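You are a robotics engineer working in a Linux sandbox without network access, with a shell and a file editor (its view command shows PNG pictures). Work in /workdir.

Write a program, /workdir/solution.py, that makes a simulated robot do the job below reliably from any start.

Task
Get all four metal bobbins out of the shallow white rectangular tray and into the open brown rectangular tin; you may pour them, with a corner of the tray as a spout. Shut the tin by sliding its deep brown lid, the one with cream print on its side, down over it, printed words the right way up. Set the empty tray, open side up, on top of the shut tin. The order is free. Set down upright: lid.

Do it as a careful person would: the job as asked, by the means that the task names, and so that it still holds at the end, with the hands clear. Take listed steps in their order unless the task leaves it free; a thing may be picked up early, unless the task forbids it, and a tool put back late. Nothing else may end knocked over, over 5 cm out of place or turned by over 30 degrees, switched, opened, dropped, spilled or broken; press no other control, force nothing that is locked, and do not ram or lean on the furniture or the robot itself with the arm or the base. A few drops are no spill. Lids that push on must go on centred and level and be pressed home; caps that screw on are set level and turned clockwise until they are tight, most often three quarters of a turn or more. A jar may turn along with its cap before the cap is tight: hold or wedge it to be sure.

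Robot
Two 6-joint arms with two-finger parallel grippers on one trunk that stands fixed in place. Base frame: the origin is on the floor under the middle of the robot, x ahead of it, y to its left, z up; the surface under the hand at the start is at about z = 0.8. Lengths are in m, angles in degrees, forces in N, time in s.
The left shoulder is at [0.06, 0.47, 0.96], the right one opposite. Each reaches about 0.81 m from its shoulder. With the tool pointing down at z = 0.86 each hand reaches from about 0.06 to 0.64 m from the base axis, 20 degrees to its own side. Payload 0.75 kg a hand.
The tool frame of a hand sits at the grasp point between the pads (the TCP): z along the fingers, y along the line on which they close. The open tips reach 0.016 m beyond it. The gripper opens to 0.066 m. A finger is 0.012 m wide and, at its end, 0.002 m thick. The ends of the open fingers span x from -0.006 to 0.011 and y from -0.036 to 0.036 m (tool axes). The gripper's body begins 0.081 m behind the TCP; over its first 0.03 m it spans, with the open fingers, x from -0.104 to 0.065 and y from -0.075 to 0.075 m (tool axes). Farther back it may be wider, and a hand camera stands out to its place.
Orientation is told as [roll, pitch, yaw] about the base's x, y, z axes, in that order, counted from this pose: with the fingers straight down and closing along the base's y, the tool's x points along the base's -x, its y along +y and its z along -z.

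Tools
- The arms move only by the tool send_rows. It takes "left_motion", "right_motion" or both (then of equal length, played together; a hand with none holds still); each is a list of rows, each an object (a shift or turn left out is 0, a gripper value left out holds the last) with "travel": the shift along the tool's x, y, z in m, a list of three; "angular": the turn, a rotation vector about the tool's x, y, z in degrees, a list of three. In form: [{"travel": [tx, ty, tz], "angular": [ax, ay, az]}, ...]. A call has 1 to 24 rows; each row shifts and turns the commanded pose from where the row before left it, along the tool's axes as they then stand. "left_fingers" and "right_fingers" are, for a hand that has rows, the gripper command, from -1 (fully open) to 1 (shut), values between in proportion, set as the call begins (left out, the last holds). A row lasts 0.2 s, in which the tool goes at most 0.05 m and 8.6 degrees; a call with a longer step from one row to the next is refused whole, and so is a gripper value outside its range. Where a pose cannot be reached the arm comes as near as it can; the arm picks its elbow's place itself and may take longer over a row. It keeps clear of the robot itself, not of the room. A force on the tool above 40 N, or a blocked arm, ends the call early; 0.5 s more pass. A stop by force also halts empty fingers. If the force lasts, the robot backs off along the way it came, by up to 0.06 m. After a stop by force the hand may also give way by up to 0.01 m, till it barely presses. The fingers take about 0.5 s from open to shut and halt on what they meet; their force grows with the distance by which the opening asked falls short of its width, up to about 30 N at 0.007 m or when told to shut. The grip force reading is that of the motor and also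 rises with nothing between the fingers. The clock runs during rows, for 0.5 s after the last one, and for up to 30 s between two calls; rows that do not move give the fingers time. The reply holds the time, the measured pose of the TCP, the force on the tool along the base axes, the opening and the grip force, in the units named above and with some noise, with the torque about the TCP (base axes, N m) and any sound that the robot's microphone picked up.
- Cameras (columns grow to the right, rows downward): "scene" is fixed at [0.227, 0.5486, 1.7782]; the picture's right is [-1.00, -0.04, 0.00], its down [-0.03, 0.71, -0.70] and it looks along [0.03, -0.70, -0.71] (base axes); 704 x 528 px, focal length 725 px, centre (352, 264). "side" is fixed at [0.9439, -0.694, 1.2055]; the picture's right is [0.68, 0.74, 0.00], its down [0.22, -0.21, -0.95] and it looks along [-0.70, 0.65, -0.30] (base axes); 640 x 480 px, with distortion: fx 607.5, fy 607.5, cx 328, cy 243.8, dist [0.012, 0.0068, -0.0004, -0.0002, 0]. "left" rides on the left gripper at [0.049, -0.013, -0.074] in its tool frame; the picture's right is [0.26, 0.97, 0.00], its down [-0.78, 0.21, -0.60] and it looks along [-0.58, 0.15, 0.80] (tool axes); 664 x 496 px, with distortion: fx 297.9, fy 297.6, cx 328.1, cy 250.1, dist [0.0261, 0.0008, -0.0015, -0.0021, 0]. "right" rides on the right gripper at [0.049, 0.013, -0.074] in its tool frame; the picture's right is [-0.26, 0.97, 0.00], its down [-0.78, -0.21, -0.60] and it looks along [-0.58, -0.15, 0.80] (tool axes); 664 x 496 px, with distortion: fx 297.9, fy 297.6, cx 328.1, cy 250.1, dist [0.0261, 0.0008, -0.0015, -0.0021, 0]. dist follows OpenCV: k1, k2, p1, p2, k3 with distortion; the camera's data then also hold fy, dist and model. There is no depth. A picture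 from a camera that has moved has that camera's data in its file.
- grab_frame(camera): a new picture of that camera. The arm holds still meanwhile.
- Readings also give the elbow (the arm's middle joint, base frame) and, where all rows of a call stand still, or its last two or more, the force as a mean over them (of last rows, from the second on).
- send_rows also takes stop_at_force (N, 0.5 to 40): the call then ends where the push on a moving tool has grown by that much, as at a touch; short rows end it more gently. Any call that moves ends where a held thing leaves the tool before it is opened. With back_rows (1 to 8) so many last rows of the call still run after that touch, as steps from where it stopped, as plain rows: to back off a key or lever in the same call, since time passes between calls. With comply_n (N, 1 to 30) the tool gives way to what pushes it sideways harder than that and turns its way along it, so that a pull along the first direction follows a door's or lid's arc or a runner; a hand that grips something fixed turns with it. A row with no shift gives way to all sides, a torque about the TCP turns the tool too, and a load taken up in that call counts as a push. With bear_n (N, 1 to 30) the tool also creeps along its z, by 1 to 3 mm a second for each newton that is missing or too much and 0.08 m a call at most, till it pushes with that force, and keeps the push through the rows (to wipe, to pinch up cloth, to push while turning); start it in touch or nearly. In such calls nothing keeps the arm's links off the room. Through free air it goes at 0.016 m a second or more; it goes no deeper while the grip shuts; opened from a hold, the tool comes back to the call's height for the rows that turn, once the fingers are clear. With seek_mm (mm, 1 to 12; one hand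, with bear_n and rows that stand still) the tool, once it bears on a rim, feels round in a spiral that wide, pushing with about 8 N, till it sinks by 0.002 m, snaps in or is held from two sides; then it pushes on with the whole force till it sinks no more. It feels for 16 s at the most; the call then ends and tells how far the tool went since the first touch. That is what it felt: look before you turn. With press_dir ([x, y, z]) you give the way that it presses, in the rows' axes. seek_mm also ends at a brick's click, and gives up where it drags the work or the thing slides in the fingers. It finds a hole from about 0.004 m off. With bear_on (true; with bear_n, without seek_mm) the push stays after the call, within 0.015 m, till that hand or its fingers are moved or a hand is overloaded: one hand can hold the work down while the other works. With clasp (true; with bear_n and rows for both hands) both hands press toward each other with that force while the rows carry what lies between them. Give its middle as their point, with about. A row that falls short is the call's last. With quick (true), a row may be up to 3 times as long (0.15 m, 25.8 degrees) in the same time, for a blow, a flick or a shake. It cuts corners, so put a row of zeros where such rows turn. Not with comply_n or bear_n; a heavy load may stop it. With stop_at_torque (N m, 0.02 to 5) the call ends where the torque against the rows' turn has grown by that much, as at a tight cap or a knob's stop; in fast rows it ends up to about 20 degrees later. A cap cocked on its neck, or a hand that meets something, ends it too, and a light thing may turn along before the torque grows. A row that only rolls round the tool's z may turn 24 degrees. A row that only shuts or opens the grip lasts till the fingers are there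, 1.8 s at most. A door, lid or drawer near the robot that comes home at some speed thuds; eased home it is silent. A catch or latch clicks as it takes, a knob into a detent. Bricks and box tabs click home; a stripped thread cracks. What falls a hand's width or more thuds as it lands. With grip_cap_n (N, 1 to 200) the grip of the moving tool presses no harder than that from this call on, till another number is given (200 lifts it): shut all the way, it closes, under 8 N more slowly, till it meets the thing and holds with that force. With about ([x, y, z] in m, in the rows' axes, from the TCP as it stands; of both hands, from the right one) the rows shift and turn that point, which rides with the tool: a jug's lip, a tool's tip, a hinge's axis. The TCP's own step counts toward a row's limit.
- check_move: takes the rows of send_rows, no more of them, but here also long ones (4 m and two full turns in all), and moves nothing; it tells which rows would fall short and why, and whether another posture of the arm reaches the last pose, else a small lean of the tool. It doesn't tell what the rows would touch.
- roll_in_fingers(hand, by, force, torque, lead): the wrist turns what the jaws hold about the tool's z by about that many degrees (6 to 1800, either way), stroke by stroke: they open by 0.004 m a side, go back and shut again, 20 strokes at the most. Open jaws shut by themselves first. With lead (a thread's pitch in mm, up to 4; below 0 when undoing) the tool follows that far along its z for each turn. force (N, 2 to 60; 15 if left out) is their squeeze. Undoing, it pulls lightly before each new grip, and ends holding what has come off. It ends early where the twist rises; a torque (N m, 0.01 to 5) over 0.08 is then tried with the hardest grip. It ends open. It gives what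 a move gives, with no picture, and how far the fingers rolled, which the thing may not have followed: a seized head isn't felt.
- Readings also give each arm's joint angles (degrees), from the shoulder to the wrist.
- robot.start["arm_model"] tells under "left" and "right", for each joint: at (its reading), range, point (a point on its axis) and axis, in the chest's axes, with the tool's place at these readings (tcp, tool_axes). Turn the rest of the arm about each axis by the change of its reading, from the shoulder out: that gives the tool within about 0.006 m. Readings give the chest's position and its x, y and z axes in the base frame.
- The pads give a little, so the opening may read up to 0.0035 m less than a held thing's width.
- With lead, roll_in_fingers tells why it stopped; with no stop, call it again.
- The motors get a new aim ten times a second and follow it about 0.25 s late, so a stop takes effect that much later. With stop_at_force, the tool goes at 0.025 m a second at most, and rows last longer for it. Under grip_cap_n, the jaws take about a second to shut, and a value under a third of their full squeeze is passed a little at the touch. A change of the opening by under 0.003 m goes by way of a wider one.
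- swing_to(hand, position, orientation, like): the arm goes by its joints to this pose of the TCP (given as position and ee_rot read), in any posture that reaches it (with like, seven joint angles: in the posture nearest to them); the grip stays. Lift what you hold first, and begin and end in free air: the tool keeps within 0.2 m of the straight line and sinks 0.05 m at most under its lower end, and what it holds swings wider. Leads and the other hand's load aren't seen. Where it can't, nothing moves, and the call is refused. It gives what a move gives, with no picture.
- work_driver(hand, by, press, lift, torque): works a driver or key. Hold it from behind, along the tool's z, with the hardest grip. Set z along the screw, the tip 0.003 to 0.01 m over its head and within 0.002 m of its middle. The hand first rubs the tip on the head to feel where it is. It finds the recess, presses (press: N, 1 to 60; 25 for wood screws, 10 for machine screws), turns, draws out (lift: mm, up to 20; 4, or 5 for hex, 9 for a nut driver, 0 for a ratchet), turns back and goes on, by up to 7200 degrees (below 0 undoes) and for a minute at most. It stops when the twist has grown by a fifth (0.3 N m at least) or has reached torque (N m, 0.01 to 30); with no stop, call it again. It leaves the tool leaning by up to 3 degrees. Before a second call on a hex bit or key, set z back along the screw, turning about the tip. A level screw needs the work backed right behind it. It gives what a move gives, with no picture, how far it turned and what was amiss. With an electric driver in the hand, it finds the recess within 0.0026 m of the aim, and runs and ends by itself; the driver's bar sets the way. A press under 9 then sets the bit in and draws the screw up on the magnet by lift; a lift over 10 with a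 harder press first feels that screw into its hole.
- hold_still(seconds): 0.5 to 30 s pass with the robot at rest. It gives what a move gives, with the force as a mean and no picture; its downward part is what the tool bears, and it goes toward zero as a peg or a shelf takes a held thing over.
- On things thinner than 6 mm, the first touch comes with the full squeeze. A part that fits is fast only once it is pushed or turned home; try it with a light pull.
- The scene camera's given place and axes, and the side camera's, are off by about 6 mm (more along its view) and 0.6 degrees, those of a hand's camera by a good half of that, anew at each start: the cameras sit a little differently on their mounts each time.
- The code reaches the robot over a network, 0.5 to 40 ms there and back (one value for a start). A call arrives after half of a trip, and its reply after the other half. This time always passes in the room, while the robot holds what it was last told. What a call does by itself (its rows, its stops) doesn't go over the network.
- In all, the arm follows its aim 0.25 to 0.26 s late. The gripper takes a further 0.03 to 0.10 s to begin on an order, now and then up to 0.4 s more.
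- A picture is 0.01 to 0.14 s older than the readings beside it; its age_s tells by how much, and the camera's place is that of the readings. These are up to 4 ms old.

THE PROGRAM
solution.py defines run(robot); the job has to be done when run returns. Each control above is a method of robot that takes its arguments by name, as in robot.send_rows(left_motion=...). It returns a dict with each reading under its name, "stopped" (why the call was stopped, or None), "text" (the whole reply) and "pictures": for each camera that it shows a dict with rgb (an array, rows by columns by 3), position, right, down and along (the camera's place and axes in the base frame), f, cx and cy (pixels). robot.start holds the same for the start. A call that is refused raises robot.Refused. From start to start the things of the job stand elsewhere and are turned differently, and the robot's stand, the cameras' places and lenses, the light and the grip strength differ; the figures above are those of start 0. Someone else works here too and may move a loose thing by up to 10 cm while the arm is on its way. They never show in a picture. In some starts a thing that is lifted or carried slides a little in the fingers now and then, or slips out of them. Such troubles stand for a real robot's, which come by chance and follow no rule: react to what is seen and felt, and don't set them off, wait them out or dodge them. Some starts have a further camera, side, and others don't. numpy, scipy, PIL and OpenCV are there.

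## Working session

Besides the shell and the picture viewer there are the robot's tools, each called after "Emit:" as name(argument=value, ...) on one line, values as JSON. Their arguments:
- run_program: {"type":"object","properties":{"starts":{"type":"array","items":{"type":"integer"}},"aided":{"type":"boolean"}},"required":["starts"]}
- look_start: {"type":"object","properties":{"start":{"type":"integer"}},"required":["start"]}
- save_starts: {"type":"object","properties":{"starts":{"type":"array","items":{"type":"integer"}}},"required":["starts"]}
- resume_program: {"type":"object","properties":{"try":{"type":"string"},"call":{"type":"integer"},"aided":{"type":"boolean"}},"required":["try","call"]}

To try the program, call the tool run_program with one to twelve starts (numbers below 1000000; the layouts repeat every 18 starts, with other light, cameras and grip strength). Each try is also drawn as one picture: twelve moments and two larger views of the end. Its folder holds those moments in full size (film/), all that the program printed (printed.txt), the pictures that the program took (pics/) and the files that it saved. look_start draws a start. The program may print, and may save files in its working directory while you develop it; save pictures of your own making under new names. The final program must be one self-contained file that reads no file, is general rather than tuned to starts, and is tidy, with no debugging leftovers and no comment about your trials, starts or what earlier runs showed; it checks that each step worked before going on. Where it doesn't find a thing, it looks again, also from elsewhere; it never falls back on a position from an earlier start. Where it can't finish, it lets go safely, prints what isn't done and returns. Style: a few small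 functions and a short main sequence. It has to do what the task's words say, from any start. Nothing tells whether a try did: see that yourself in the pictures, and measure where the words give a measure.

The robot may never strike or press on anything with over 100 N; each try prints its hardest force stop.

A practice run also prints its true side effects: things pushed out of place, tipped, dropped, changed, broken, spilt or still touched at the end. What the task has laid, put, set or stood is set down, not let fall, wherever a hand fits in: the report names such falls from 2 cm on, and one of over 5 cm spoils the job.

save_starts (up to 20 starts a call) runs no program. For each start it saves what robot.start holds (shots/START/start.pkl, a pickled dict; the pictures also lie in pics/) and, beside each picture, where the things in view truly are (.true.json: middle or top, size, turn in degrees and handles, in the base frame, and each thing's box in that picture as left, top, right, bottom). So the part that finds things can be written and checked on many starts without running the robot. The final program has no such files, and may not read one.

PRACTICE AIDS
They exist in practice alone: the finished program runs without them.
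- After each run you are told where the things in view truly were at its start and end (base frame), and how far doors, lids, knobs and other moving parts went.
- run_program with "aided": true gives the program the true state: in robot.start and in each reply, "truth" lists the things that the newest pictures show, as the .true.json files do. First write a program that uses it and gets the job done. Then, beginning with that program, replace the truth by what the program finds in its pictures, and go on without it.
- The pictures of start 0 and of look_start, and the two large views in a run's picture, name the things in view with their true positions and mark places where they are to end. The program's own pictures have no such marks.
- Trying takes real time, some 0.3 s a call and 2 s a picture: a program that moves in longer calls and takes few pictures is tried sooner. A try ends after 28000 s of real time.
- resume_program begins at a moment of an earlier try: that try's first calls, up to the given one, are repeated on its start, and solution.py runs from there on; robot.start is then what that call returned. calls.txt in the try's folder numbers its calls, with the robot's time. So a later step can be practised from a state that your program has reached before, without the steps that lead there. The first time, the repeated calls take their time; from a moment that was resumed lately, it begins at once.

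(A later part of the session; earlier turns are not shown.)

Emit:
run_program(starts=[162,163,165,167,172,173,175,178], aided=true)

```text
start 162: the program ran to its end; ended at 273 s after 220 calls; force stops 0; side effects: bobbin tray tipped; bobbin tray is still touched; picture: runs/047_start162/film.png
truly, at the start (base frame, m): full bobbin middle [0.363, -0.077, 0.809], turned -90.0 degrees; accessory tin middle [0.324, -0.233, 0.837], turned -105.0 degrees; empty bobbin middle [0.363, -0.127, 0.809], turned -90.0 degrees; empty bobbin middle [0.397, -0.127, 0.809], turned -90.0 degrees; full bobbin middle [0.397, -0.077, 0.809], turned -90.0 degrees; accessory tin lid middle [0.358, -0.46, 0.837], turned -109.0 degrees; bobbin tray middle [0.38, -0.102, 0.806], turned -90.0 degrees; folding knee lever arm middle [0.701, 0.578, 0.851], turned to -0.0 degrees (shut 0.0, open 80.0); hand wheel middle [0.81, 0.534, 1.037], turned to 0.0 degrees (shut 0.0, open 360.0); repair ticket middle [0.734, 0.365, 0.801]; knee lever middle [0.556, 0.578, 0.657], turned to -0.0 degrees (shut 0.0, open 12.0); leather panel middle [0.57, -0.4, 0.801], turned -87.0 degrees
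truly, at the end (base frame, m): accessory tin lid middle [0.331, -0.24, 0.842], turned -105.0 degrees; bobbin tray middle [0.327, -0.004, 0.839], turned 11.0 degrees; leather strap middle [0.58, 0.023, 0.801], turned -86.0 degrees; leather strap middle [0.575, -0.037, 0.801], turned -95.0 degrees; leather tab middle [0.56, -0.097, 0.801], turned -83.0 degrees; leather panel middle [0.57, -0.4, 0.801], turned -87.0 degrees; leather wax tin middle [0.56, -0.55, 0.811], turned -90.0 degrees; heavy thread spool middle [0.67, -0.137, 0.822], turned -90.0 degrees
truly, parts that move: folding knee lever arm turns from 0 (shut) to 80 (open) degrees: -0 at the start, -0 to -0 on the way, -0 at the end; hand wheel turns from 0 (shut) to 360 (open) degrees: 0 at the start, 0 to 0 on the way, 0 at the end; knee lever turns from 0 (shut) to 12 (open) degrees: -0 at the start, -0 to -0 on the way, -0 at the end
the left arm does not reach
the left arm does not reach
the left arm does not reach
the left arm does not reach
the left arm does not reach
the left arm does not reach
the left arm does not reach
the left arm does not reach
the left arm does not reach
the left arm does not reach
the left arm does not reach
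the left arm does not reach
not done: stack the tray
real 620 cpu 15 calls 220

start 163: the program ran to its end; ended at 1088 s after 818 calls; force stops 0; side effects: none; picture: runs/047_start163/film.png
truly, at the start (base frame, m): full bobbin middle [0.265, 0.185, 0.809], turned -90.0 degrees; accessory tin middle [0.357, -0.013, 0.837], turned 59.0 degrees; empty bobbin middle [0.265, 0.135, 0.809], turned -90.0 degrees; empty bobbin middle [0.299, 0.135, 0.809], turned -90.0 degrees; full bobbin middle [0.299, 0.185, 0.809], turned -90.0 degrees; accessory tin lid middle [0.394, -0.229, 0.837], turned 65.0 degrees; bobbin tray middle [0.282, 0.16, 0.806], turned -90.0 degrees; leather tab middle [0.462, 0.165, 0.801], turned -83.0 degrees; leather strap middle [0.477, 0.225, 0.801], turned -95.0 degrees; leather strap middle [0.482, 0.285, 0.801], turned -86.0 degrees; heavy thread spool middle [0.572, 0.125, 0.822], turned -90.0 degrees; leather panel middle [0.57, -0.3, 0.801], turned -87.0 degrees
truly, at the end (base frame, m): accessory tin middle [0.367, -0.013, 0.837], turned 57.0 degrees; accessory tin lid middle [0.366, -0.013, 0.842], turned 57.0 degrees; bobbin tray middle [0.369, -0.013, 0.885], turned -123.0 degrees; leather strap middle [0.482, 0.285, 0.801], turned -86.0 degrees; leather wax tin middle [0.56, -0.45, 0.811], turned -90.0 degrees; leather strap middle [0.478, 0.225, 0.801], turned -95.0 degrees; leather panel middle [0.57, -0.3, 0.801], turned -87.0 degrees; sponge middle [0.57, -0.58, 0.816]; leather tab middle [0.462, 0.165, 0.801], turned -83.0 degrees
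truly, parts that move: knee lever turns from 0 (shut) to 12 (open) degrees: -0 at the start, -0 to -0 on the way, -0 at the end; folding knee lever arm turns from 0 (shut) to 80 (open) degrees: -0 at the start, -0 to -0 on the way, -0 at the end
76.0, 180)
the tray has turned over
rim False ([0.344, 0.19, 0.806], 176.0, 180)
TIP left 0/4/18/0 0/1/20/0 5/2/3/7 11/2/2/7 20/4/3/6 26/3/0/6 35/4/1/6 43/4/9/4 50/3/9/3 58/4/12/7 64/4/14/7 70/3/12/6 80/5/3/5 91/6/10/3 98/7/15/6 174/-5/6/0
TRAY 425 ([0.347, 0.227, 0.806], 177.0, 0)
the tray has turned over
rim True ([0.347, 0.227, 0.806], 177.0, 0)
TRAY 429 ([0.347, 0.227, 0.806], 177.0, 0)
SAB dropped 0.069 ([0.303, 0.091, 0.806], -114.0, 180)
rim False ([0.303, 0.091, 0.806], -114.0, 180)
TRAY 480 ([0.313, 0.138, 0.806], -90.0, 180)
the tray has turned over
rim False ([0.313, 0.138, 0.806], -90.0, 180)
TRAY 509 ([0.319, 0.18, 0.806], -73.0, 180)
the tray has turned over
rim False ([0.319, 0.18, 0.806], -73.0, 180)
TRAY 537 ([0.329, 0.228, 0.806], -52.0, 180)
the tray has turned over
rim False ([0.329, 0.228, 0.806], -52.0, 180)
TIP left 0/4/20/0 0/1/15/1 6/2/-6/2 0/2/0/0 0/1/1/0 0/0/2/0 0/-1/2/0 0/1/3/0 0/-0/2/0 0/1/4/0 0/0/4/0 0/0/4/0 0/0/4/0 0/-0/4/0 0/0/5/0 0/-0/4/0
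TRAY 574 ([0.331, 0.229, 0.806], -52.0, 180)
the tray has turned over
rim False ([0.331, 0.229, 0.806], -52.0, 180)
TIP left 0/4/17/0 0/1/14/0 5/2/-5/4 0/4/1/0 0/0/2/0 0/-0/2/0 0/-0/2/0 0/1/2/0 0/0/3/0 0/1/4/0 0/1/4/0 0/-0/5/0 0/1/4/0 0/-1/4/0 0/-0/5/0 0/0/4/0
TRAY 615 ([0.333, 0.229, 0.806], -52.0, 180)
the tray has turned over
rim False ([0.333, 0.229, 0.806], -52.0, 180)
TIP left 0/4/20/0 0/1/14/0 5/2/-7/4 0/3/1/0 0/1/1/0 0/0/2/0 0/0/2/0 0/-0/1/0 0/1/4/0 0/0/3/0 0/-0/3/0 0/1/4/0 0/2/4/0 0/0/4/0 0/0/5/0 0/-0/5/0
TRAY 656 ([0.335, 0.23, 0.806], -52.0, 180)
the tray has turned over
rim False ([0.335, 0.23, 0.806], -52.0, 180)
TIP left 0/4/16/0 0/1/19/0 6/2/-6/5 0/3/1/0 0/1/2/0 0/-0/2/0 0/1/2/0 0/0/2/0 0/0/3/0 0/-0/3/0 0/2/3/0 0/1/4/0 0/1/4/0 0/-1/4/0 0/0/5/0 0/-1/4/0
TRAY 697 ([0.337, 0.232, 0.806], -52.0, 180)
the tray has turned over
rim False ([0.337, 0.232, 0.806], -52.0, 180)
TIP left 0/6/25/0 0/1/19/0 6/2/-4/5 0/3/1/0 0/0/2/0 0/0/1/0 0/1/2/0 0/-1/2/0 0/-0/3/0 0/0/3/0 0/1/4/0 0/1/5/0 0/-0/5/0 0/-0/5/0 0/0/4/0 0/0/5/0
TRAY 739 ([0.339, 0.233, 0.806], -52.0, 180)
the tray has turned over
rim False ([0.339, 0.233, 0.806], -52.0, 180)
TIP left 0/5/22/0 0/1/17/0 4/1/23/13 11/2/17/11 19/2/17/16 26/2/16/16 34/3/20/13 43/3/21/13 50/1/20/13 58/3/20/13 64/3/20/13 70/1/18/13 78/4/19/8 90/5/19/7 101/6/21/8 178/-12/6/0
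TRAY 781 ([0.369, 0.258, 0.808], -51.0, 2)
the tray has turned over
rim True ([0.369, 0.258, 0.808], -51.0, 2)
TRAY 786 ([0.369, 0.258, 0.808], -51.0, 2)
real 2016 cpu 36 calls 818

start 165: the program ran to its end; ended at 953 s after 741 calls; force stops 1, the hardest at 40 N; side effects: bobbin tray tipped; bobbin tray was dropped, not set down; picture: runs/047_start165/film.png
truly, at the start (base frame, m): full bobbin middle [0.363, 0.26, 0.809], turned -90.0 degrees; accessory tin middle [0.441, 0.055, 0.837], turned 59.0 degrees; empty bobbin middle [0.363, 0.21, 0.809], turned -90.0 degrees; empty bobbin middle [0.397, 0.21, 0.809], turned -90.0 degrees; full bobbin middle [0.397, 0.26, 0.809], turned -90.0 degrees; accessory tin lid middle [0.382, -0.185, 0.837], turned -98.0 degrees; bobbin tray middle [0.38, 0.235, 0.806], turned -90.0 degrees; leather strap middle [0.58, 0.36, 0.801], turned -86.0 degrees; leather strap middle [0.575, 0.3, 0.801], turned -95.0 degrees; leather tab middle [0.56, 0.24, 0.801], turned -83.0 degrees; heavy thread spool middle [0.67, 0.2, 0.822], turned -90.0 degrees
truly, at the end (base frame, m): accessory tin middle [0.452, 0.057, 0.837], turned 59.0 degrees; accessory tin lid middle [0.453, 0.057, 0.842], turned -121.0 degrees; bobbin tray middle [0.39, 0.279, 0.806], turned -34.0 degrees; leather wax tin middle [0.56, -0.45, 0.811], turned -90.0 degrees; leather strap middle [0.58, 0.36, 0.801], turned -86.0 degrees; leather panel middle [0.57, -0.3, 0.801], turned -87.0 degrees; sponge middle [0.57, -0.58, 0.816]; leather strap middle [0.575, 0.3, 0.801], turned -95.0 degrees; leather tab middle [0.56, 0.24, 0.801], turned -83.0 degrees
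truly, parts that move: knee lever turns from 0 (shut) to 12 (open) degrees: -0 at the start, -0 to -0 on the way, -0 at the end; folding knee lever arm turns from 0 (shut) to 80 (open) degrees: -0 at the start, -0 to -0 on the way, -0 at the end; clutch knob turns from 0 (shut) to 60 (open) degrees: 0 at the start, 0 to 0 on the way, 0 at the end; hand wheel turns from 0 (shut) to 360 (open) degrees: 0 at the start, 0 to 0 on the way, 0 at the end
07, 0.806], -138.0, 0)
SAB dropped 0.046 ([0.361, 0.184, 0.806], -141.0, 180)
rim False ([0.361, 0.184, 0.806], -141.0, 180)
TRAY 319 ([0.343, 0.246, 0.806], -173.0, 180)
the tray has turned over
rim False ([0.343, 0.246, 0.806], -173.0, 180)
TIP left 0/3/16/1 0/5/28/1 0/1/20/0 7/2/2/5 13/2/3/4 21/3/1/4 28/2/3/4 36/4/-0/5 44/5/6/5 50/3/10/4 59/4/17/7 65/4/18/6 71/3/21/7 81/5/-1/4 89/6/11/4 98/7/19/7
TRAY 355 ([0.337, 0.285, 0.806], -175.0, 0)
stopped in row 3 (left hand): the force on the tool passed its limit at 40 N (the readings are from after the stop); the commanded pose is now the measured one
rim True ([0.337, 0.285, 0.806], -175.0, 0)
TRAY 361 ([0.337, 0.285, 0.806], -175.0, 0)
SAB dropped 0.051 ([0.365, 0.138, 0.806], -116.0, 180)
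rim False ([0.365, 0.138, 0.806], -116.0, 180)
TRAY 413 ([0.36, 0.147, 0.806], -111.0, 180)
the tray has turned over
rim False ([0.36, 0.147, 0.806], -111.0, 180)
TRAY 448 ([0.354, 0.162, 0.806], -101.0, 180)
the tray has turned over
rim False ([0.354, 0.162, 0.806], -101.0, 180)
TRAY 477 ([0.334, 0.174, 0.806], -86.0, 180)
the tray has turned over
rim False ([0.334, 0.174, 0.806], -86.0, 180)
TRAY 509 ([0.38, 0.182, 0.806], -65.0, 180)
the tray has turned over
rim False ([0.38, 0.182, 0.806], -65.0, 180)
TRAY 537 ([0.387, 0.224, 0.806], -48.0, 180)
the tray has turned over
rim False ([0.387, 0.224, 0.806], -48.0, 180)
TRAY 565 ([0.396, 0.269, 0.806], -37.0, 180)
the tray has turned over
rim False ([0.396, 0.269, 0.806], -37.0, 180)
TRAY 593 ([0.395, 0.27, 0.806], -37.0, 180)
the tray has turned over
rim False ([0.395, 0.27, 0.806], -37.0, 180)
TRAY 620 ([0.387, 0.273, 0.806], -35.0, 180)
the tray has turned over
rim False ([0.387, 0.273, 0.806], -35.0, 180)
TIP left 0/5/15/1 0/1/13/1 0/4/-10/0 0/5/-4/0 0/8/1/0 0/2/1/0 0/2/2/0 0/1/2/0 0/1/2/0 0/1/3/0 0/1/4/0 0/3/4/0 0/4/4/0 0/2/4/0 0/4/4/0 0/6/5/0
TRAY 658 ([0.386, 0.278, 0.806], -34.0, 180)
the tray has turned over
rim False ([0.386, 0.278, 0.806], -34.0, 180)
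TIP left 0/5/20/0 0/1/12/0 0/4/-8/0 0/3/-5/0 0/9/1/0 0/0/2/0 0/1/2/0 0/2/2/0 0/1/3/0 0/3/3/0 0/1/4/0 0/2/5/0 0/3/4/0 0/3/4/0 0/4/4/0 0/4/5/0
TRAY 700 ([0.389, 0.278, 0.806], -34.0, 180)
the tray has turned over
rim False ([0.389, 0.278, 0.806], -34.0, 180)
TIP left 0/5/22/0 0/1/12/0 0/6/-8/0 0/5/-5/0 0/7/1/0 0/0/2/0 0/2/2/0 0/2/3/0 0/1/2/0 0/4/3/0 0/2/4/0 0/2/4/0 0/3/5/0 0/2/4/0 0/2/5/0 0/5/5/0
TRAY 740 ([0.39, 0.279, 0.806], -34.0, 180)
the tray has turned over
not done: stack the tray
real 1784 cpu 47 calls 741

start 167: the program ran to its end; ended at 992 s after 758 calls; force stops 0; side effects: none; picture: runs/047_start167/film.png
truly, at the start (base frame, m): full bobbin middle [0.363, 0.226, 0.809], turned -90.0 degrees; accessory tin middle [0.365, -0.013, 0.837], turned -28.0 degrees; empty bobbin middle [0.363, 0.176, 0.809], turned -90.0 degrees; empty bobbin middle [0.397, 0.176, 0.809], turned -90.0 degrees; full bobbin middle [0.397, 0.226, 0.809], turned -90.0 degrees; accessory tin lid middle [0.441, -0.279, 0.837], turned -17.0 degrees; bobbin tray middle [0.38, 0.201, 0.806], turned -90.0 degrees; leather tab middle [0.56, 0.206, 0.801], turned -83.0 degrees; leather strap middle [0.575, 0.266, 0.801], turned -95.0 degrees; leather strap middle [0.58, 0.326, 0.801], turned -86.0 degrees
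truly, at the end (base frame, m): accessory tin middle [0.361, -0.001, 0.837], turned -28.0 degrees; accessory tin lid middle [0.361, -0.001, 0.842], turned -28.0 degrees; bobbin tray middle [0.362, -0.005, 0.885], turned -28.0 degrees; leather wax tin middle [0.56, -0.5, 0.811], turned -90.0 degrees; leather strap middle [0.58, 0.326, 0.801], turned -86.0 degrees; leather panel middle [0.57, -0.35, 0.801], turned -87.0 degrees; leather strap middle [0.575, 0.266, 0.801], turned -95.0 degrees; leather tab middle [0.56, 0.206, 0.801], turned -83.0 degrees; sponge middle [0.57, -0.63, 0.816]
truly, parts that move: folding knee lever arm turns from 0 (shut) to 80 (open) degrees: -0 at the start, -0 to -0 on the way, -0 at the end; knee lever turns from 0 (shut) to 12 (open) degrees: -0 at the start, -0 to -0 on the way, -0 at the end; clutch knob turns from 0 (shut) to 60 (open) degrees: 0 at the start, 0 to 0 on the way, 0 at the end; hand wheel turns from 0 (shut) to 360 (open) degrees: 0 at the start, 0 to 0 on the way, 0 at the end
19, 0.806], 131.0, 180)
TRAY 366 ([0.343, 0.149, 0.806], 145.0, 180)
the tray has turned over
rim False ([0.343, 0.149, 0.806], 145.0, 180)
TIP left 0/3/17/0 0/1/13/0 8/3/0/4 15/3/1/5 19/3/4/4 25/2/1/3 0/4/4/0 0/0/4/0 0/-2/2/0 0/1/4/0 0/-1/5/0 0/1/5/0 0/0/4/0 0/0/3/0 0/0/4/0 0/0/5/0
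TRAY 403 ([0.352, 0.159, 0.806], 145.0, 180)
the tray has turned over
rim False ([0.352, 0.159, 0.806], 145.0, 180)
TIP left 0/3/15/1 0/1/12/0 7/3/-1/4 13/3/1/3 20/3/3/4 27/2/4/3 0/3/4/0 0/-2/2/0 0/-1/2/0 0/0/4/0 0/1/4/0 0/-1/4/0 0/1/4/0 0/0/4/0 0/1/5/0 0/-0/4/0
TRAY 444 ([0.358, 0.168, 0.806], 145.0, 180)
the tray has turned over
rim False ([0.358, 0.168, 0.806], 145.0, 180)
TIP left 0/3/16/0 0/1/15/0 8/3/-1/3 15/3/-0/4 22/4/2/2 0/3/3/0 0/1/2/0 0/-0/2/0 0/0/3/0 0/0/4/0 0/0/5/0 0/-0/4/0 0/1/4/0 0/0/3/0 0/1/3/0 0/1/4/0
TRAY 483 ([0.365, 0.176, 0.806], 145.0, 180)
the tray has turned over
rim False ([0.365, 0.176, 0.806], 145.0, 180)
TIP left 0/4/16/0 0/1/10/0 8/3/-1/3 14/3/-0/3 21/4/-2/2 21/1/2/0 0/1/2/0 0/1/2/0 0/-0/2/0 0/0/4/0 0/0/3/0 0/1/4/0 0/2/4/0 0/1/5/0 0/1/5/0 0/0/4/0
TRAY 524 ([0.372, 0.187, 0.806], 146.0, 180)
the tray has turned over
rim False ([0.372, 0.187, 0.806], 146.0, 180)
TIP left 0/5/21/0 0/1/15/0 8/3/-2/3 14/3/-1/3 19/3/2/3 0/3/3/0 0/-1/2/0 0/0/2/0 0/0/2/0 0/0/3/0 0/0/4/0 0/-0/3/0 0/1/4/0 0/1/4/0 0/1/4/0 0/0/6/0
TRAY 566 ([0.378, 0.196, 0.806], 146.0, 180)
the tray has turned over
rim False ([0.378, 0.196, 0.806], 146.0, 180)
TIP left 0/5/20/0 0/1/14/0 8/3/-2/4 15/3/-1/4 16/3/2/0 0/3/3/0 0/-2/2/0 0/-0/2/0 0/-0/2/0 0/1/3/0 0/0/3/0 0/-0/5/0 0/-1/1/0 0/3/5/0 0/0/4/0 0/-0/5/0
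TRAY 608 ([0.385, 0.204, 0.806], 146.0, 180)
the tray has turned over
rim False ([0.385, 0.204, 0.806], 146.0, 180)
TIP left 0/3/16/0 0/1/11/0 8/3/-2/4 15/3/-3/4 21/3/2/3 0/2/1/0 0/1/3/0 0/-0/2/0 0/0/3/0 0/-0/3/0 0/1/5/0 0/0/4/0 0/1/5/0 0/1/4/0 0/0/5/0 0/1/5/0
TRAY 660 ([0.391, 0.214, 0.806], 146.0, 180)
the tray has turned over
rim False ([0.391, 0.214, 0.806], 146.0, 180)
TIP left 0/5/16/0 0/1/12/0 8/3/-1/4 14/2/0/3 22/3/4/6 29/2/3/3 37/3/8/5 46/3/10/5 53/1/12/5 61/2/8/6 67/2/10/6 73/1/9/4 82/3/10/3 92/3/11/4 103/4/15/5 176/-6/6/0
TRAY 702 ([0.415, 0.25, 0.806], 147.0, 0)
the tray has turned over
rim True ([0.415, 0.25, 0.806], 147.0, 0)
TRAY 704 ([0.415, 0.25, 0.806], 147.0, 0)
stopped in row 3 (left hand): the held thing left the tool; the commanded pose is now the measured one
rim True ([0.428, 0.138, 0.806], 46.0, 0)
TRAY 727 ([0.428, 0.138, 0.806], 46.0, 0)
real 2240 cpu 35 calls 758

start 172: the program ran to its end; ended at 572 s after 462 calls; force stops 0; side effects: none; picture: runs/047_start172/film.png
truly, at the start (base frame, m): full bobbin middle [0.413, -0.017, 0.809], turned -90.0 degrees; accessory tin middle [0.37, -0.166, 0.837], turned 148.0 degrees; empty bobbin middle [0.413, -0.067, 0.809], turned -90.0 degrees; empty bobbin middle [0.447, -0.067, 0.809], turned -90.0 degrees; full bobbin middle [0.447, -0.017, 0.809], turned -90.0 degrees; accessory tin lid middle [0.355, -0.31, 0.837], turned -8.0 degrees; bobbin tray middle [0.43, -0.042, 0.806], turned -90.0 degrees; leather panel middle [0.62, -0.35, 0.801], turned -87.0 degrees; leather tab middle [0.61, -0.037, 0.801], turned -83.0 degrees; leather strap middle [0.625, 0.023, 0.801], turned -95.0 degrees; leather strap middle [0.63, 0.083, 0.801], turned -86.0 degrees
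truly, at the end (base frame, m): accessory tin middle [0.37, -0.157, 0.837], turned 147.0 degrees; accessory tin lid middle [0.369, -0.157, 0.842], turned -33.0 degrees; bobbin tray middle [0.373, -0.15, 0.885], turned -32.0 degrees; leather wax tin middle [0.61, -0.5, 0.811], turned -90.0 degrees; leather panel middle [0.62, -0.35, 0.801], turned -87.0 degrees
the left arm does not reach
SAB dropped 0.055 ([0.451, 0.001, 0.806], -89.0, 0)
rim True ([0.451, 0.001, 0.806], -89.0, 0)
TRAY 223 ([0.451, 0.001, 0.806], -89.0, 0)
SAB dropped 0.067 ([0.406, -0.091, 0.806], -35.0, 0)
rim True ([0.406, -0.091, 0.806], -35.0, 0)
TRAY 253 ([0.406, -0.091, 0.806], -35.0, 0)
SAB dropped 0.064 ([0.402, -0.023, 0.806], -13.0, 180)
rim False ([0.402, -0.023, 0.806], -13.0, 180)
TRAY 303 ([0.338, 0.043, 0.806], -24.0, 180)
the tray has turned over
rim False ([0.338, 0.043, 0.806], -24.0, 180)
TIP left 0/5/18/1 0/1/14/0 7/2/2/6 14/2/4/6 22/3/3/7 29/2/2/8 38/4/1/5 46/4/3/5 0/4/4/0 0/1/5/0 0/0/5/0 0/-0/6/0 0/-3/-8/0 0/-2/-10/0 0/-1/-10/0 0/2/5/0
TRAY 344 ([0.345, 0.054, 0.806], -25.0, 180)
the tray has turned over
rim False ([0.345, 0.054, 0.806], -25.0, 180)
TIP left 0/6/15/0 0/1/8/1 5/1/0/6 12/2/1/5 21/3/3/6 27/2/2/6 36/3/3/6 44/3/2/3 0/1/5/0 0/2/5/0 0/0/5/0 0/1/5/0 0/-0/4/0 0/-1/4/0 0/1/6/0 0/-0/5/0
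TRAY 384 ([0.351, 0.072, 0.806], -27.0, 180)
the tray has turned over
rim False ([0.351, 0.072, 0.806], -27.0, 180)
TIP left 0/4/17/0 0/1/8/0 7/1/4/9 14/2/5/9 23/3/5/8 29/2/4/8 38/3/6/8 46/4/8/5 53/3/9/3 62/4/11/6 68/3/11/6 74/2/11/6 80/3/12/8 92/4/12/7 102/6/15/9 179/-4/6/0
TRAY 425 ([0.373, 0.113, 0.806], -26.0, 0)
the tray has turned over
rim True ([0.373, 0.113, 0.806], -26.0, 0)
TRAY 429 ([0.373, 0.113, 0.806], -26.0, 0)
real 1306 cpu 22 calls 462

start 173: the program ran to its end; ended at 554 s after 430 calls; force stops 0; side effects: none; picture: runs/047_start173/film.png
truly, at the start (base frame, m): full bobbin middle [0.363, -0.006, 0.809], turned -90.0 degrees; accessory tin middle [0.275, -0.243, 0.837], turned 59.0 degrees; empty bobbin middle [0.363, -0.056, 0.809], turned -90.0 degrees; empty bobbin middle [0.397, -0.056, 0.809], turned -90.0 degrees; full bobbin middle [0.397, -0.006, 0.809], turned -90.0 degrees; accessory tin lid middle [0.467, -0.346, 0.837], turned -88.0 degrees; bobbin tray middle [0.38, -0.031, 0.806], turned -90.0 degrees; leather wax tin middle [0.56, -0.45, 0.811], turned -90.0 degrees; leather tab middle [0.56, -0.026, 0.801], turned -83.0 degrees; leather strap middle [0.575, 0.034, 0.801], turned -95.0 degrees; leather strap middle [0.58, 0.094, 0.801], turned -86.0 degrees; sponge middle [0.57, -0.58, 0.816]; leather panel middle [0.57, -0.3, 0.801], turned -87.0 degrees
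truly, at the end (base frame, m): accessory tin middle [0.282, -0.253, 0.837], turned 61.0 degrees; accessory tin lid middle [0.282, -0.252, 0.842], turned -119.0 degrees; bobbin tray middle [0.283, -0.253, 0.885], turned 61.0 degrees; leather wax tin middle [0.56, -0.45, 0.811], turned -90.0 degrees; leather panel middle [0.57, -0.3, 0.801], turned -87.0 degrees; sponge middle [0.57, -0.58, 0.816]
the left arm does not reach
SAB dropped 0.027 ([0.406, -0.34, 0.806], 107.0, 0)
rim True ([0.406, -0.34, 0.806], 107.0, 0)
TRAY 258 ([0.406, -0.34, 0.806], 107.0, 0)
SAB dropped 0.042 ([0.395, -0.336, 0.806], 59.0, 180)
rim False ([0.395, -0.336, 0.806], 59.0, 180)
TRAY 310 ([0.399, -0.398, 0.806], 37.0, 180)
the tray has turned over
rim False ([0.399, -0.398, 0.806], 37.0, 180)
TRAY 337 ([0.356, -0.401, 0.806], 29.0, 180)
the tray has turned over
rim False ([0.356, -0.401, 0.806], 29.0, 180)
TIP right 0/3/21/0 0/1/25/1 7/3/-5/5 13/3/5/2 21/3/12/7 28/2/15/6 36/3/17/13 44/2/20/13 52/1/20/13 60/1/21/16 67/1/19/14 73/1/16/8 83/3/19/7 92/4/20/8 103/5/21/8 173/-8/6/0
TRAY 374 ([0.372, -0.435, 0.806], 28.0, 0)
the tray has turned over
rim True ([0.372, -0.435, 0.806], 28.0, 0)
TRAY 378 ([0.372, -0.435, 0.806], 28.0, 0)
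SAB dropped 0.027 ([0.294, -0.279, 0.885], 61.0, 0)
rim True ([0.294, -0.279, 0.885], 61.0, 0)
TRAY 409 ([0.294, -0.279, 0.885], 61.0, 0)
real 1108 cpu 27 calls 430

start 175: the program ran to its end; ended at 516 s after 383 calls; force stops 1, the hardest at 53 N; side effects: bobbin tray tipped; bobbin tray was dropped, not set down; picture: runs/047_start175/film.png
truly, at the start (base frame, m): full bobbin middle [0.413, -0.024, 0.809], turned -90.0 degrees; accessory tin middle [0.466, -0.186, 0.837], turned 84.0 degrees; empty bobbin middle [0.413, -0.074, 0.809], turned -90.0 degrees; empty bobbin middle [0.447, -0.074, 0.809], turned -90.0 degrees; full bobbin middle [0.447, -0.024, 0.809], turned -90.0 degrees; accessory tin lid middle [0.353, -0.366, 0.837], turned -1.0 degrees; bobbin tray middle [0.43, -0.049, 0.806], turned -90.0 degrees; leather tab middle [0.61, -0.044, 0.801], turned -83.0 degrees; leather strap middle [0.625, 0.016, 0.801], turned -95.0 degrees; leather strap middle [0.63, 0.076, 0.801], turned -86.0 degrees
truly, at the end (base frame, m): accessory tin middle [0.474, -0.192, 0.837], turned 84.0 degrees; accessory tin lid middle [0.474, -0.192, 0.842], turned 84.0 degrees; bobbin tray middle [0.637, -0.224, 0.806], turned 85.0 degrees; leather panel middle [0.62, -0.4, 0.801], turned -87.0 degrees; leather wax tin middle [0.61, -0.55, 0.811], turned -90.0 degrees
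stopped in row 3 (right hand): the force on the tool passed its limit at 53 N (the readings are from after the stop); the commanded pose is now the measured one
the lid has been moved
the left arm does not reach
SAB dropped 0.026 ([0.317, -0.165, 0.806], 137.0, 0)
rim True ([0.317, -0.165, 0.806], 137.0, 0)
TRAY 262 ([0.317, -0.165, 0.806], 137.0, 0)
stopped in row 10 (right hand): the held thing left the tool; the commanded pose is now the measured one
rim True ([0.478, -0.194, 0.885], 85.0, 0)
TRAY 291 ([0.478, -0.194, 0.885], 85.0, 0)
SAB dropped 0.072 ([0.605, -0.23, 0.806], 85.0, 180)
rim False ([0.605, -0.23, 0.806], 85.0, 180)
TRAY 306 ([0.605, -0.23, 0.806], 85.0, 180)
no arm reaches the tray
the right hand met something
rim False ([0.611, -0.23, 0.806], 85.0, 180)
TRAY 321 ([0.611, -0.23, 0.806], 85.0, 180)
no arm reaches the tray
the right hand met something
rim False ([0.618, -0.228, 0.806], 85.0, 180)
TRAY 336 ([0.618, -0.228, 0.806], 85.0, 180)
no arm reaches the tray
the right hand met something
rim False ([0.625, -0.226, 0.806], 85.0, 180)
TRAY 351 ([0.625, -0.226, 0.806], 85.0, 180)
no arm reaches the tray
the right hand met something
rim False ([0.631, -0.224, 0.806], 85.0, 180)
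TRAY 366 ([0.631, -0.224, 0.806], 85.0, 180)
no arm reaches the tray
the right hand met something
rim False ([0.637, -0.224, 0.806], 85.0, 180)
TRAY 382 ([0.637, -0.224, 0.806], 85.0, 180)
no arm reaches the tray
not done: stack the tray
real 1164 cpu 35 calls 383

start 178: the program ran to its end; ended at 1546 s after 1012 calls; force stops 0; side effects: bobbin tray tipped; bobbin tray was dropped, not set down; picture: runs/047_start178/film.png
truly, at the start (base frame, m): full bobbin middle [0.413, 0.146, 0.809], turned -90.0 degrees; accessory tin middle [0.336, -0.052, 0.837], turned -166.0 degrees; empty bobbin middle [0.413, 0.096, 0.809], turned -90.0 degrees; empty bobbin middle [0.447, 0.096, 0.809], turned -90.0 degrees; full bobbin middle [0.447, 0.146, 0.809], turned -90.0 degrees; accessory tin lid middle [0.501, -0.134, 0.837], turned 116.0 degrees; bobbin tray middle [0.43, 0.121, 0.806], turned -90.0 degrees
truly, at the end (base frame, m): accessory tin lid middle [0.33, -0.044, 0.842], turned 15.0 degrees; bobbin tray middle [0.346, -0.099, 0.837], turned -179.0 degrees; leather wax tin middle [0.61, -0.45, 0.811], turned -90.0 degrees; leather panel middle [0.62, -0.3, 0.801], turned -87.0 degrees; sponge middle [0.62, -0.58, 0.816]; leather strap middle [0.63, 0.246, 0.801], turned -86.0 degrees
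the left arm does not reach
SAB dropped 0.080 ([0.391, -0.141, 0.806], -56.0, 0)
rim True ([0.391, -0.141, 0.806], -56.0, 0)
TRAY 263 ([0.391, -0.141, 0.806], -56.0, 0)
SAB dropped 0.035 ([0.346, -0.099, 0.837], -179.0, 90)
TRAY 353 ([0.346, -0.099, 0.837], -179.0, 90)
the tray is not to be found
TRAY 419 ([0.346, -0.099, 0.837], -179.0, 90)
the tray is not to be found
TRAY 485 ([0.346, -0.099, 0.837], -179.0, 90)
the tray is not to be found
TRAY 551 ([0.346, -0.099, 0.837], -179.0, 90)
the tray is not to be found
TRAY 617 ([0.346, -0.099, 0.837], -179.0, 90)
the tray is not to be found
TRAY 683 ([0.346, -0.099, 0.837], -179.0, 90)
the tray is not to be found
TRAY 749 ([0.346, -0.099, 0.837], -179.0, 90)
the tray is not to be found
TRAY 815 ([0.346, -0.099, 0.837], -179.0, 90)
the tray is not to be found
TRAY 881 ([0.346, -0.099, 0.837], -179.0, 90)
the tray is not to be found
TRAY 947 ([0.346, -0.099, 0.837], -179.0, 90)
the tray is not to be found
TRAY 1011 ([0.346, -0.099, 0.837], -179.0, 90)
the tray is not to be found
not done: stack the tray
real 2909 cpu 112 calls 1012
```

```bash
cd /workdir; ls; ls src dev; wc -l src/*; ls runs | tail -20
```

```text
__pycache__
dev
pics
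runs
shots
solution.py
src
src_v0
src_v1
src_v2
src_v3
src_v4
src_v5
src_v6
src_v7
src_v8
start0
dev:
a1.py
a2.py
a3.py
a4.py
a5.py
a6.py
a7.py
a8.py
b1.py
b2.py
b3.py
b4.py
b5.py
b6.py
b7.py
bench.py
build.sh
c1.py
c2.py
c3.py
c4.py
e2.py
e3.py
e4.py
e5.py
ends.py
ends2.py
exp1.py
exp2.py
exp3.py
exp4.py
explib.py
final_v6.py
final_v7.py
final_v8.py
flip.py
hookerr.py
intin.py
kin.py
lag.py
lib.py
logs.py
ls.py
mkset.py
mont.py
ov.py
replay.py
replay2.py
replay3.py
replay4.py
res_head.py
rim.py
sab1.py
sab2.py
sab3.py
sab4.py
sab5.py
sab6.py
sab7.py
sab8.py
sab9.py
sub.py
t1.py
t10.py
t11.py
t12.py
t13.py
t14.py
t15.py
t16.py
t17.py
t18.py
t19.py
t2.py
t20.py
t21.py
t22.py
t23.py
t24.py
t25.py
t26.py
t27.py
t28.py
t29.py
t3.py
t4.py
t5.py
t6.py
t7.py
t8.py
t9.py
v2.py
vis.py
xl.py
z_log.py

src:
a_geom.py
b_arm.py
c_vision.py
d_world.py
e_cell.py
f_steps.py
   87 src/a_geom.py
  213 src/b_arm.py
  269 src/c_vision.py
  173 src/d_world.py
  255 src/e_cell.py
  420 src/f_steps.py
 1417 total
041_start3010
041_start3011
041_start3012
041_start3013
041_start3014
041_start3015
041_start3016
041_start3017
043_start3012
044_start3012
045_start3012
046_start3012
047_start162
047_start163
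047_start165
047_start167
047_start172
047_start173
047_start175
047_start178
```

```bash
cd /workdir; cat src/a_geom.py src/b_arm.py
```

```text
"""Puts four bobbins from a tray into a tin, shuts the tin with its lid and stands the tray on top.

The things are found by fitting their outlines to the hand cameras' pictures, which also shows how far
the arms and cameras are from where they are read. Each step is checked and tried anew after a mishap.
"""
import contextlib
import copy
import itertools
from types import SimpleNamespace

import cv2
import numpy as np
from scipy.spatial.transform import Rotation as Rot

TABLE = 0.8
UP = np.array([0., 0, 1])


# ---------------------------------------------------------------- poses

def pose(p=(0, 0, 0), turn=(0, 0, 0)):
    """4x4 pose from a place and a rotation vector in degrees."""
    T = np.eye(4)
    T[:3, :3] = cv2.Rodrigues(np.radians(np.array(turn, float)))[0]
    T[:3, 3] = p
    return T


def spin(angle):
    return pose(turn=(0, 0, angle))


def nudge(six):
    return pose(six[:3], six[3:])


def unit(vectors):
    return vectors / (np.linalg.norm(vectors, axis=-1, keepdims=True) + 1e-12)


def inv(T):
    U = np.eye(4)
    U[:3, :3] = T[:3, :3].T
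    U[:3, 3] = -T[:3, :3].T @ T[:3, 3]
    return U


def apply(T, points):
    return np.asarray(points) @ T[:3, :3].T + T[:3, 3]


def twist(T):
    """Place and rotation vector (degrees) of a pose, as six numbers."""
    return np.r_[T[:3, 3], Rot.from_matrix(T[:3, :3]).as_rotvec(degrees=True)]


def shifted(T, by):
    return pose(by) @ T


def bearing(way):
    return np.degrees(np.arctan2(way[1], way[0]))


def heading(T):
    return bearing(T[:, 0])


def wrap(angle, period=360):
    return (angle + period / 2) % period - period / 2


def apart(a, b):
    """Distance between two places as seen from above."""
    return np.hypot(a[0] - b[0], a[1] - b[1])


def grid(xs, ys, z):
    return np.stack(np.meshgrid(xs, ys, [z], indexing='ij'), -1)[:, :, 0]


def ring(length, width, radius, z):
    """Points around a rounded rectangle."""
    angles = np.radians([90 * corner + part for corner in range(4) for part in (1, 30, 60, 89)])
    ways = np.c_[np.cos(angles), np.sin(angles), 0 * angles]
    points = np.sign(ways) * (np.array([length, width, 0]) / 2 - radius) + radius * ways + z * UP
    return np.linspace(points, np.roll(points, 1, 0), 4, endpoint=False).reshape(-1, 3)


# ---------------------------------------------------------------- arms

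JOINTS = [0, 1, 3, 4, 5, 6]
FLIP = np.diag([-1., 1, -1, 1])
OPEN, EMPTY = .066, .001  # the widest opening, and one below which nothing is held
PINCH = np.array([.0025, 0, .015])  # where the fingertips meet, in the tool frame
FRICTION = 11  # the most that the joints' friction shows as an upward force
# How far a joint's aim leads it while it turns up, and down, and the most that is ever asked.
LEAD_UP = np.array([.08, .15, .15, 0, 0, .15])
LEAD_DOWN = np.array([-.08, -1, 0, -.1, -.1, -.15])
LEAD_MOST = np.array([.7, 3, 2.2, 1.2, 1.5, 1])


class Trouble(Exception):
    """A step did not work out."""


class OutOfReach(Trouble):
    """No arm can do what a step needs."""


def pinching(place, yaw, lean=(0, 0, 0)):
    """Tool pose with the fingertips at a place: pointing down, turned by yaw, then leant."""
    return pose(place, lean) @ spin(yaw) @ FLIP @ pose(-PINCH)


class Chain:
    """Kinematics of one arm; angles are in degrees."""

    def __init__(self, start, hand):
        model = start['arm_model'][hand]
        chest = pose(start['chest position'])
        chest[:3, :3] = np.array(start['chest axes']).T
        self.zero = np.array(model['at'])[JOINTS]
        self.limits = np.array(model['range'])[JOINTS]
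        self.points = apply(chest, model['point'])[JOINTS]
        axes = np.array(model['axis'])[JOINTS] @ chest[:3, :3].T
        self.axes = axes / np.linalg.norm(axes, axis=1)[:, None]
        self.tool = pose(apply(chest, model['tcp']))
        self.tool[:3, :3] = Rot.from_matrix(chest[:3, :3] @ np.array(model['tool_axes']).T).as_matrix()

    def links(self, q):
        """Tool pose, and the point and axis of each joint."""
        T, points, axes = np.eye(4), [], []
        for point, axis, angle in zip(self.points, self.axes, q - self.zero):
            points.append(apply(T, point))
            axes.append(T[:3, :3] @ axis)
            turn = pose(turn=axis * angle)
            turn[:3, 3] = point - turn[:3, :3] @ point
            T = T @ turn
        return T @ self.tool, np.array(points), np.array(axes)

    def forward(self, q):
        return self.links(q)[0]

    def inverse(self, goal, q):
        """Joint angles near q that give this tool pose, or None."""
        for _ in range(25):
            T, points, axes = self.links(q)
            miss = np.r_[goal[:3, 3] - T[:3, 3], cv2.Rodrigues(goal[:3, :3] @ T[:3, :3].T)[0][:, 0]]
            if np.abs(miss).max() < 2e-5:
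                return q
            J = np.c_[np.cross(axes, T[:3, 3] - points), axes].T
            step = np.degrees(np.linalg.solve(J.T @ J + 1e-7 * np.eye(6), J.T @ miss))
            q = q + step / max(1, np.abs(step).max() / 25)
        return None


class Arm:
    """One arm, moved by true tool poses; the world knows its errors."""

    def __init__(self, robot, world, hand):
        self.robot, self.world, self.hand = robot, world, hand
        self.chain = Chain(robot.start, hand)
        self.shoulder = self.chain.points[1]
        self.side = 1 if hand == 'left' else -1
        self.read(robot.start)
        self.aim = self.q
        self.opening = OPEN   # as last ordered
        self.load = None      # the thing in the fingers
        self.held = None      # its pose in the tool frame
        self.source = None    # and where it stood
        self.calibrated = False

    def read(self, reply):
        T = pose(reply[self.hand + '_position'])
        T[:3, :3] = Rot.from_euler('xyz', reply[self.hand + '_ee_rot'], degrees=True).as_matrix() @ FLIP[:3, :3]
        angles = np.array(reply[self.hand + '_joint angles'])[JOINTS]
        finer = self.chain.inverse(T, angles)
        self.q = angles if finer is None else finer
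        self.width, self.push = reply[self.hand + '_width'], reply[self.hand + '_ft_force'][2]

    def pose(self, q=None):
        """True pose of the tool, now or at other joint readings."""
        q = self.q if q is None else q
        return self.chain.forward(q + self.world.joint_errors(self, q))

    def outward(self, place):
        return unit((place - self.shoulder) * [1, 1, 0])

    def wrist(self, T):
        """Where the wrist is from the shoulder, with the tool at this pose."""
        return apply(T, [0, 0, -.2]) - self.shoulder

    def solve(self, goal, spare=0):
        """Joint readings that put the tool at the goal, with so many degrees to spare, or None."""
        if np.linalg.norm(self.wrist(goal)) > .602 - spare / 1000:
            return None
        waist = bearing(self.wrist(goal))
        q = self.chain.inverse(goal, np.array([waist, 20, 75, 0, 90, wrap(waist - heading(goal @ FLIP))]))
        if q is None:
            return None
        q[5] = wrap(q[5])
        q = q - self.world.joint_errors(self, q)
        low, high = self.chain.limits.T
        usual = q[2] > 18 and abs(q[3]) < (110 if q[4] > 30 else 80)  # the posture that the arm keeps to
        return q if usual and np.all((q > low + 3 + spare) & (q < high - 3 - spare)) else None

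    def need(self, goal):
        q = self.solve(goal)
        if q is None:
            raise OutOfReach(f'the {self.hand} arm does not reach')
        return q

    def command(self, rows, opening):
        """Plays rows; the fingers go to the opening meanwhile, unless that is None."""
        order = {self.hand + '_motion': rows}
        if opening not in (None, self.opening):
            order[self.hand + '_fingers'], self.opening = 1 - 2 * opening / OPEN, opening
        reply = self.robot.send_rows(**order)
        self.read(reply)
        if reply['stopped'] or 'out of reach' in reply['text']:
            self.aim = self.q
            raise Trouble(reply['stopped'] or f'the {self.hand} arm fell short')

    def rows(self, first, last, pace):
        """Rows that turn the joints evenly from one aim to another, by at most `pace` metres each."""
        change = twist(inv(self.chain.forward(first)) @ self.chain.forward(last))
        least = max(np.linalg.norm(change[:3]) / pace, np.abs(last - first).max() / (pace * 180))
        for count in itertools.count(int(least) + 1):
            path = [self.chain.forward(q) for q in np.linspace(first, last, count + 1)]
            steps = np.array([twist(inv(a) @ b) for a, b in zip(path, path[1:])])
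            if np.all(np.linalg.norm(steps.reshape(-1, 2, 3), axis=2) < [.049, 8.4]):
                return [{'travel': step[:3].tolist(), 'angular': step[3:].tolist()} for step in steps]

    def send(self, aims, pace, opening=None):
        rows = [row for first, last in zip([self.aim] + aims, aims) for row in self.rows(first, last, pace)]
        for first in range(0, len(rows), 24):
            self.command(rows[first:first + 24], opening)
        self.aim = aims[-1]
        if self.load and self.width < EMPTY:
            raise Trouble(f'the {self.load.name} has slipped out')

    def travel(self, *goals, opening=None):
        angles = [self.need(goal) for goal in goals]
        aims = [q + np.where(q > before, LEAD_UP, LEAD_DOWN) for before, q in zip([self.q] + angles, angles)]
        self.send(aims, .025 if self.load else .04, opening)

    def creep(self, goal):
        """Goes to a near pose, making up for the joints' friction."""
        q = self.need(goal)
        lead = np.clip(self.aim - self.q, -LEAD_MOST, LEAD_MOST)
        lead = np.where(q - self.q > LEAD_MOST / 10, np.maximum(lead, LEAD_UP), lead)
        lead = np.where(self.q - q > LEAD_MOST / 10, np.minimum(lead, LEAD_DOWN), lead)
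        self.send([q + lead], .008)

    def glide(self, goals):
        """Follows near poses closely; gives up where more than the joints' friction holds the tool back."""
        for count, goal in enumerate(goals):
            sinking = count and goal[2, 3] < self.pose()[2, 3]
            for again in (False, True):
                self.creep(goal)
                if not sinking or self.pose()[2, 3] - goal[2, 3] < .007:
                    break
                if again or self.push > FRICTION:
                    raise Trouble(f'the {self.hand} hand met something')

    def approach(self, goal, way, distance, opening=None):
        """Comes to the goal from so far along this way."""
        self.travel(shifted(goal, way * distance), opening=opening)
        self.glide([shifted(goal, way * part) for part in (.07, .052, .036, .022, .01, 0) if part < distance - .008])

    def settle(self, goal):
        """Creeps on where friction has left the fingertips short of the goal."""
        miss = apply(self.pose(), PINCH) - apply(goal, PINCH)
        if np.linalg.norm(miss[:2]) > .003 or miss[2] > .004:
            self.creep(goal)

    def drag(self, goals):
        """Feels down for a surface at the first pose, then bears on it along the others."""
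        self.approach(shifted(goals[0], UP * .005), UP, .05)
        free = self.push
        for height in np.arange(.002, -.009, -.002):
            if self.push < free + 9:
                self.creep(shifted(goals[0], UP * height))
        surface = self.pose()[2, 3] - goals[0][2, 3]
        for goal in goals[1:]:
            above = self.pose()[2, 3] - goal[2, 3]
            self.creep(shifted(goal, UP * (above if self.push > free + 10 else min(above, surface - .0015))))

    def withdraw(self, way, distance):
        start = self.pose()
        while self.solve(shifted(start, way * distance)) is None and way @ self.outward(start[:3, 3]) > -1:
            way = way - .2 * self.outward(start[:3, 3])
        self.glide([shifted(start, way * part) for part in (.006, .018, .035) if part < distance])
        self.travel(shifted(start, way * distance))

    def grip(self, opening):
        """Moves the fingers, which works even where the arm stays short of its aim."""
        with contextlib.suppress(Trouble):
            self.command([{}, {}], opening)
```

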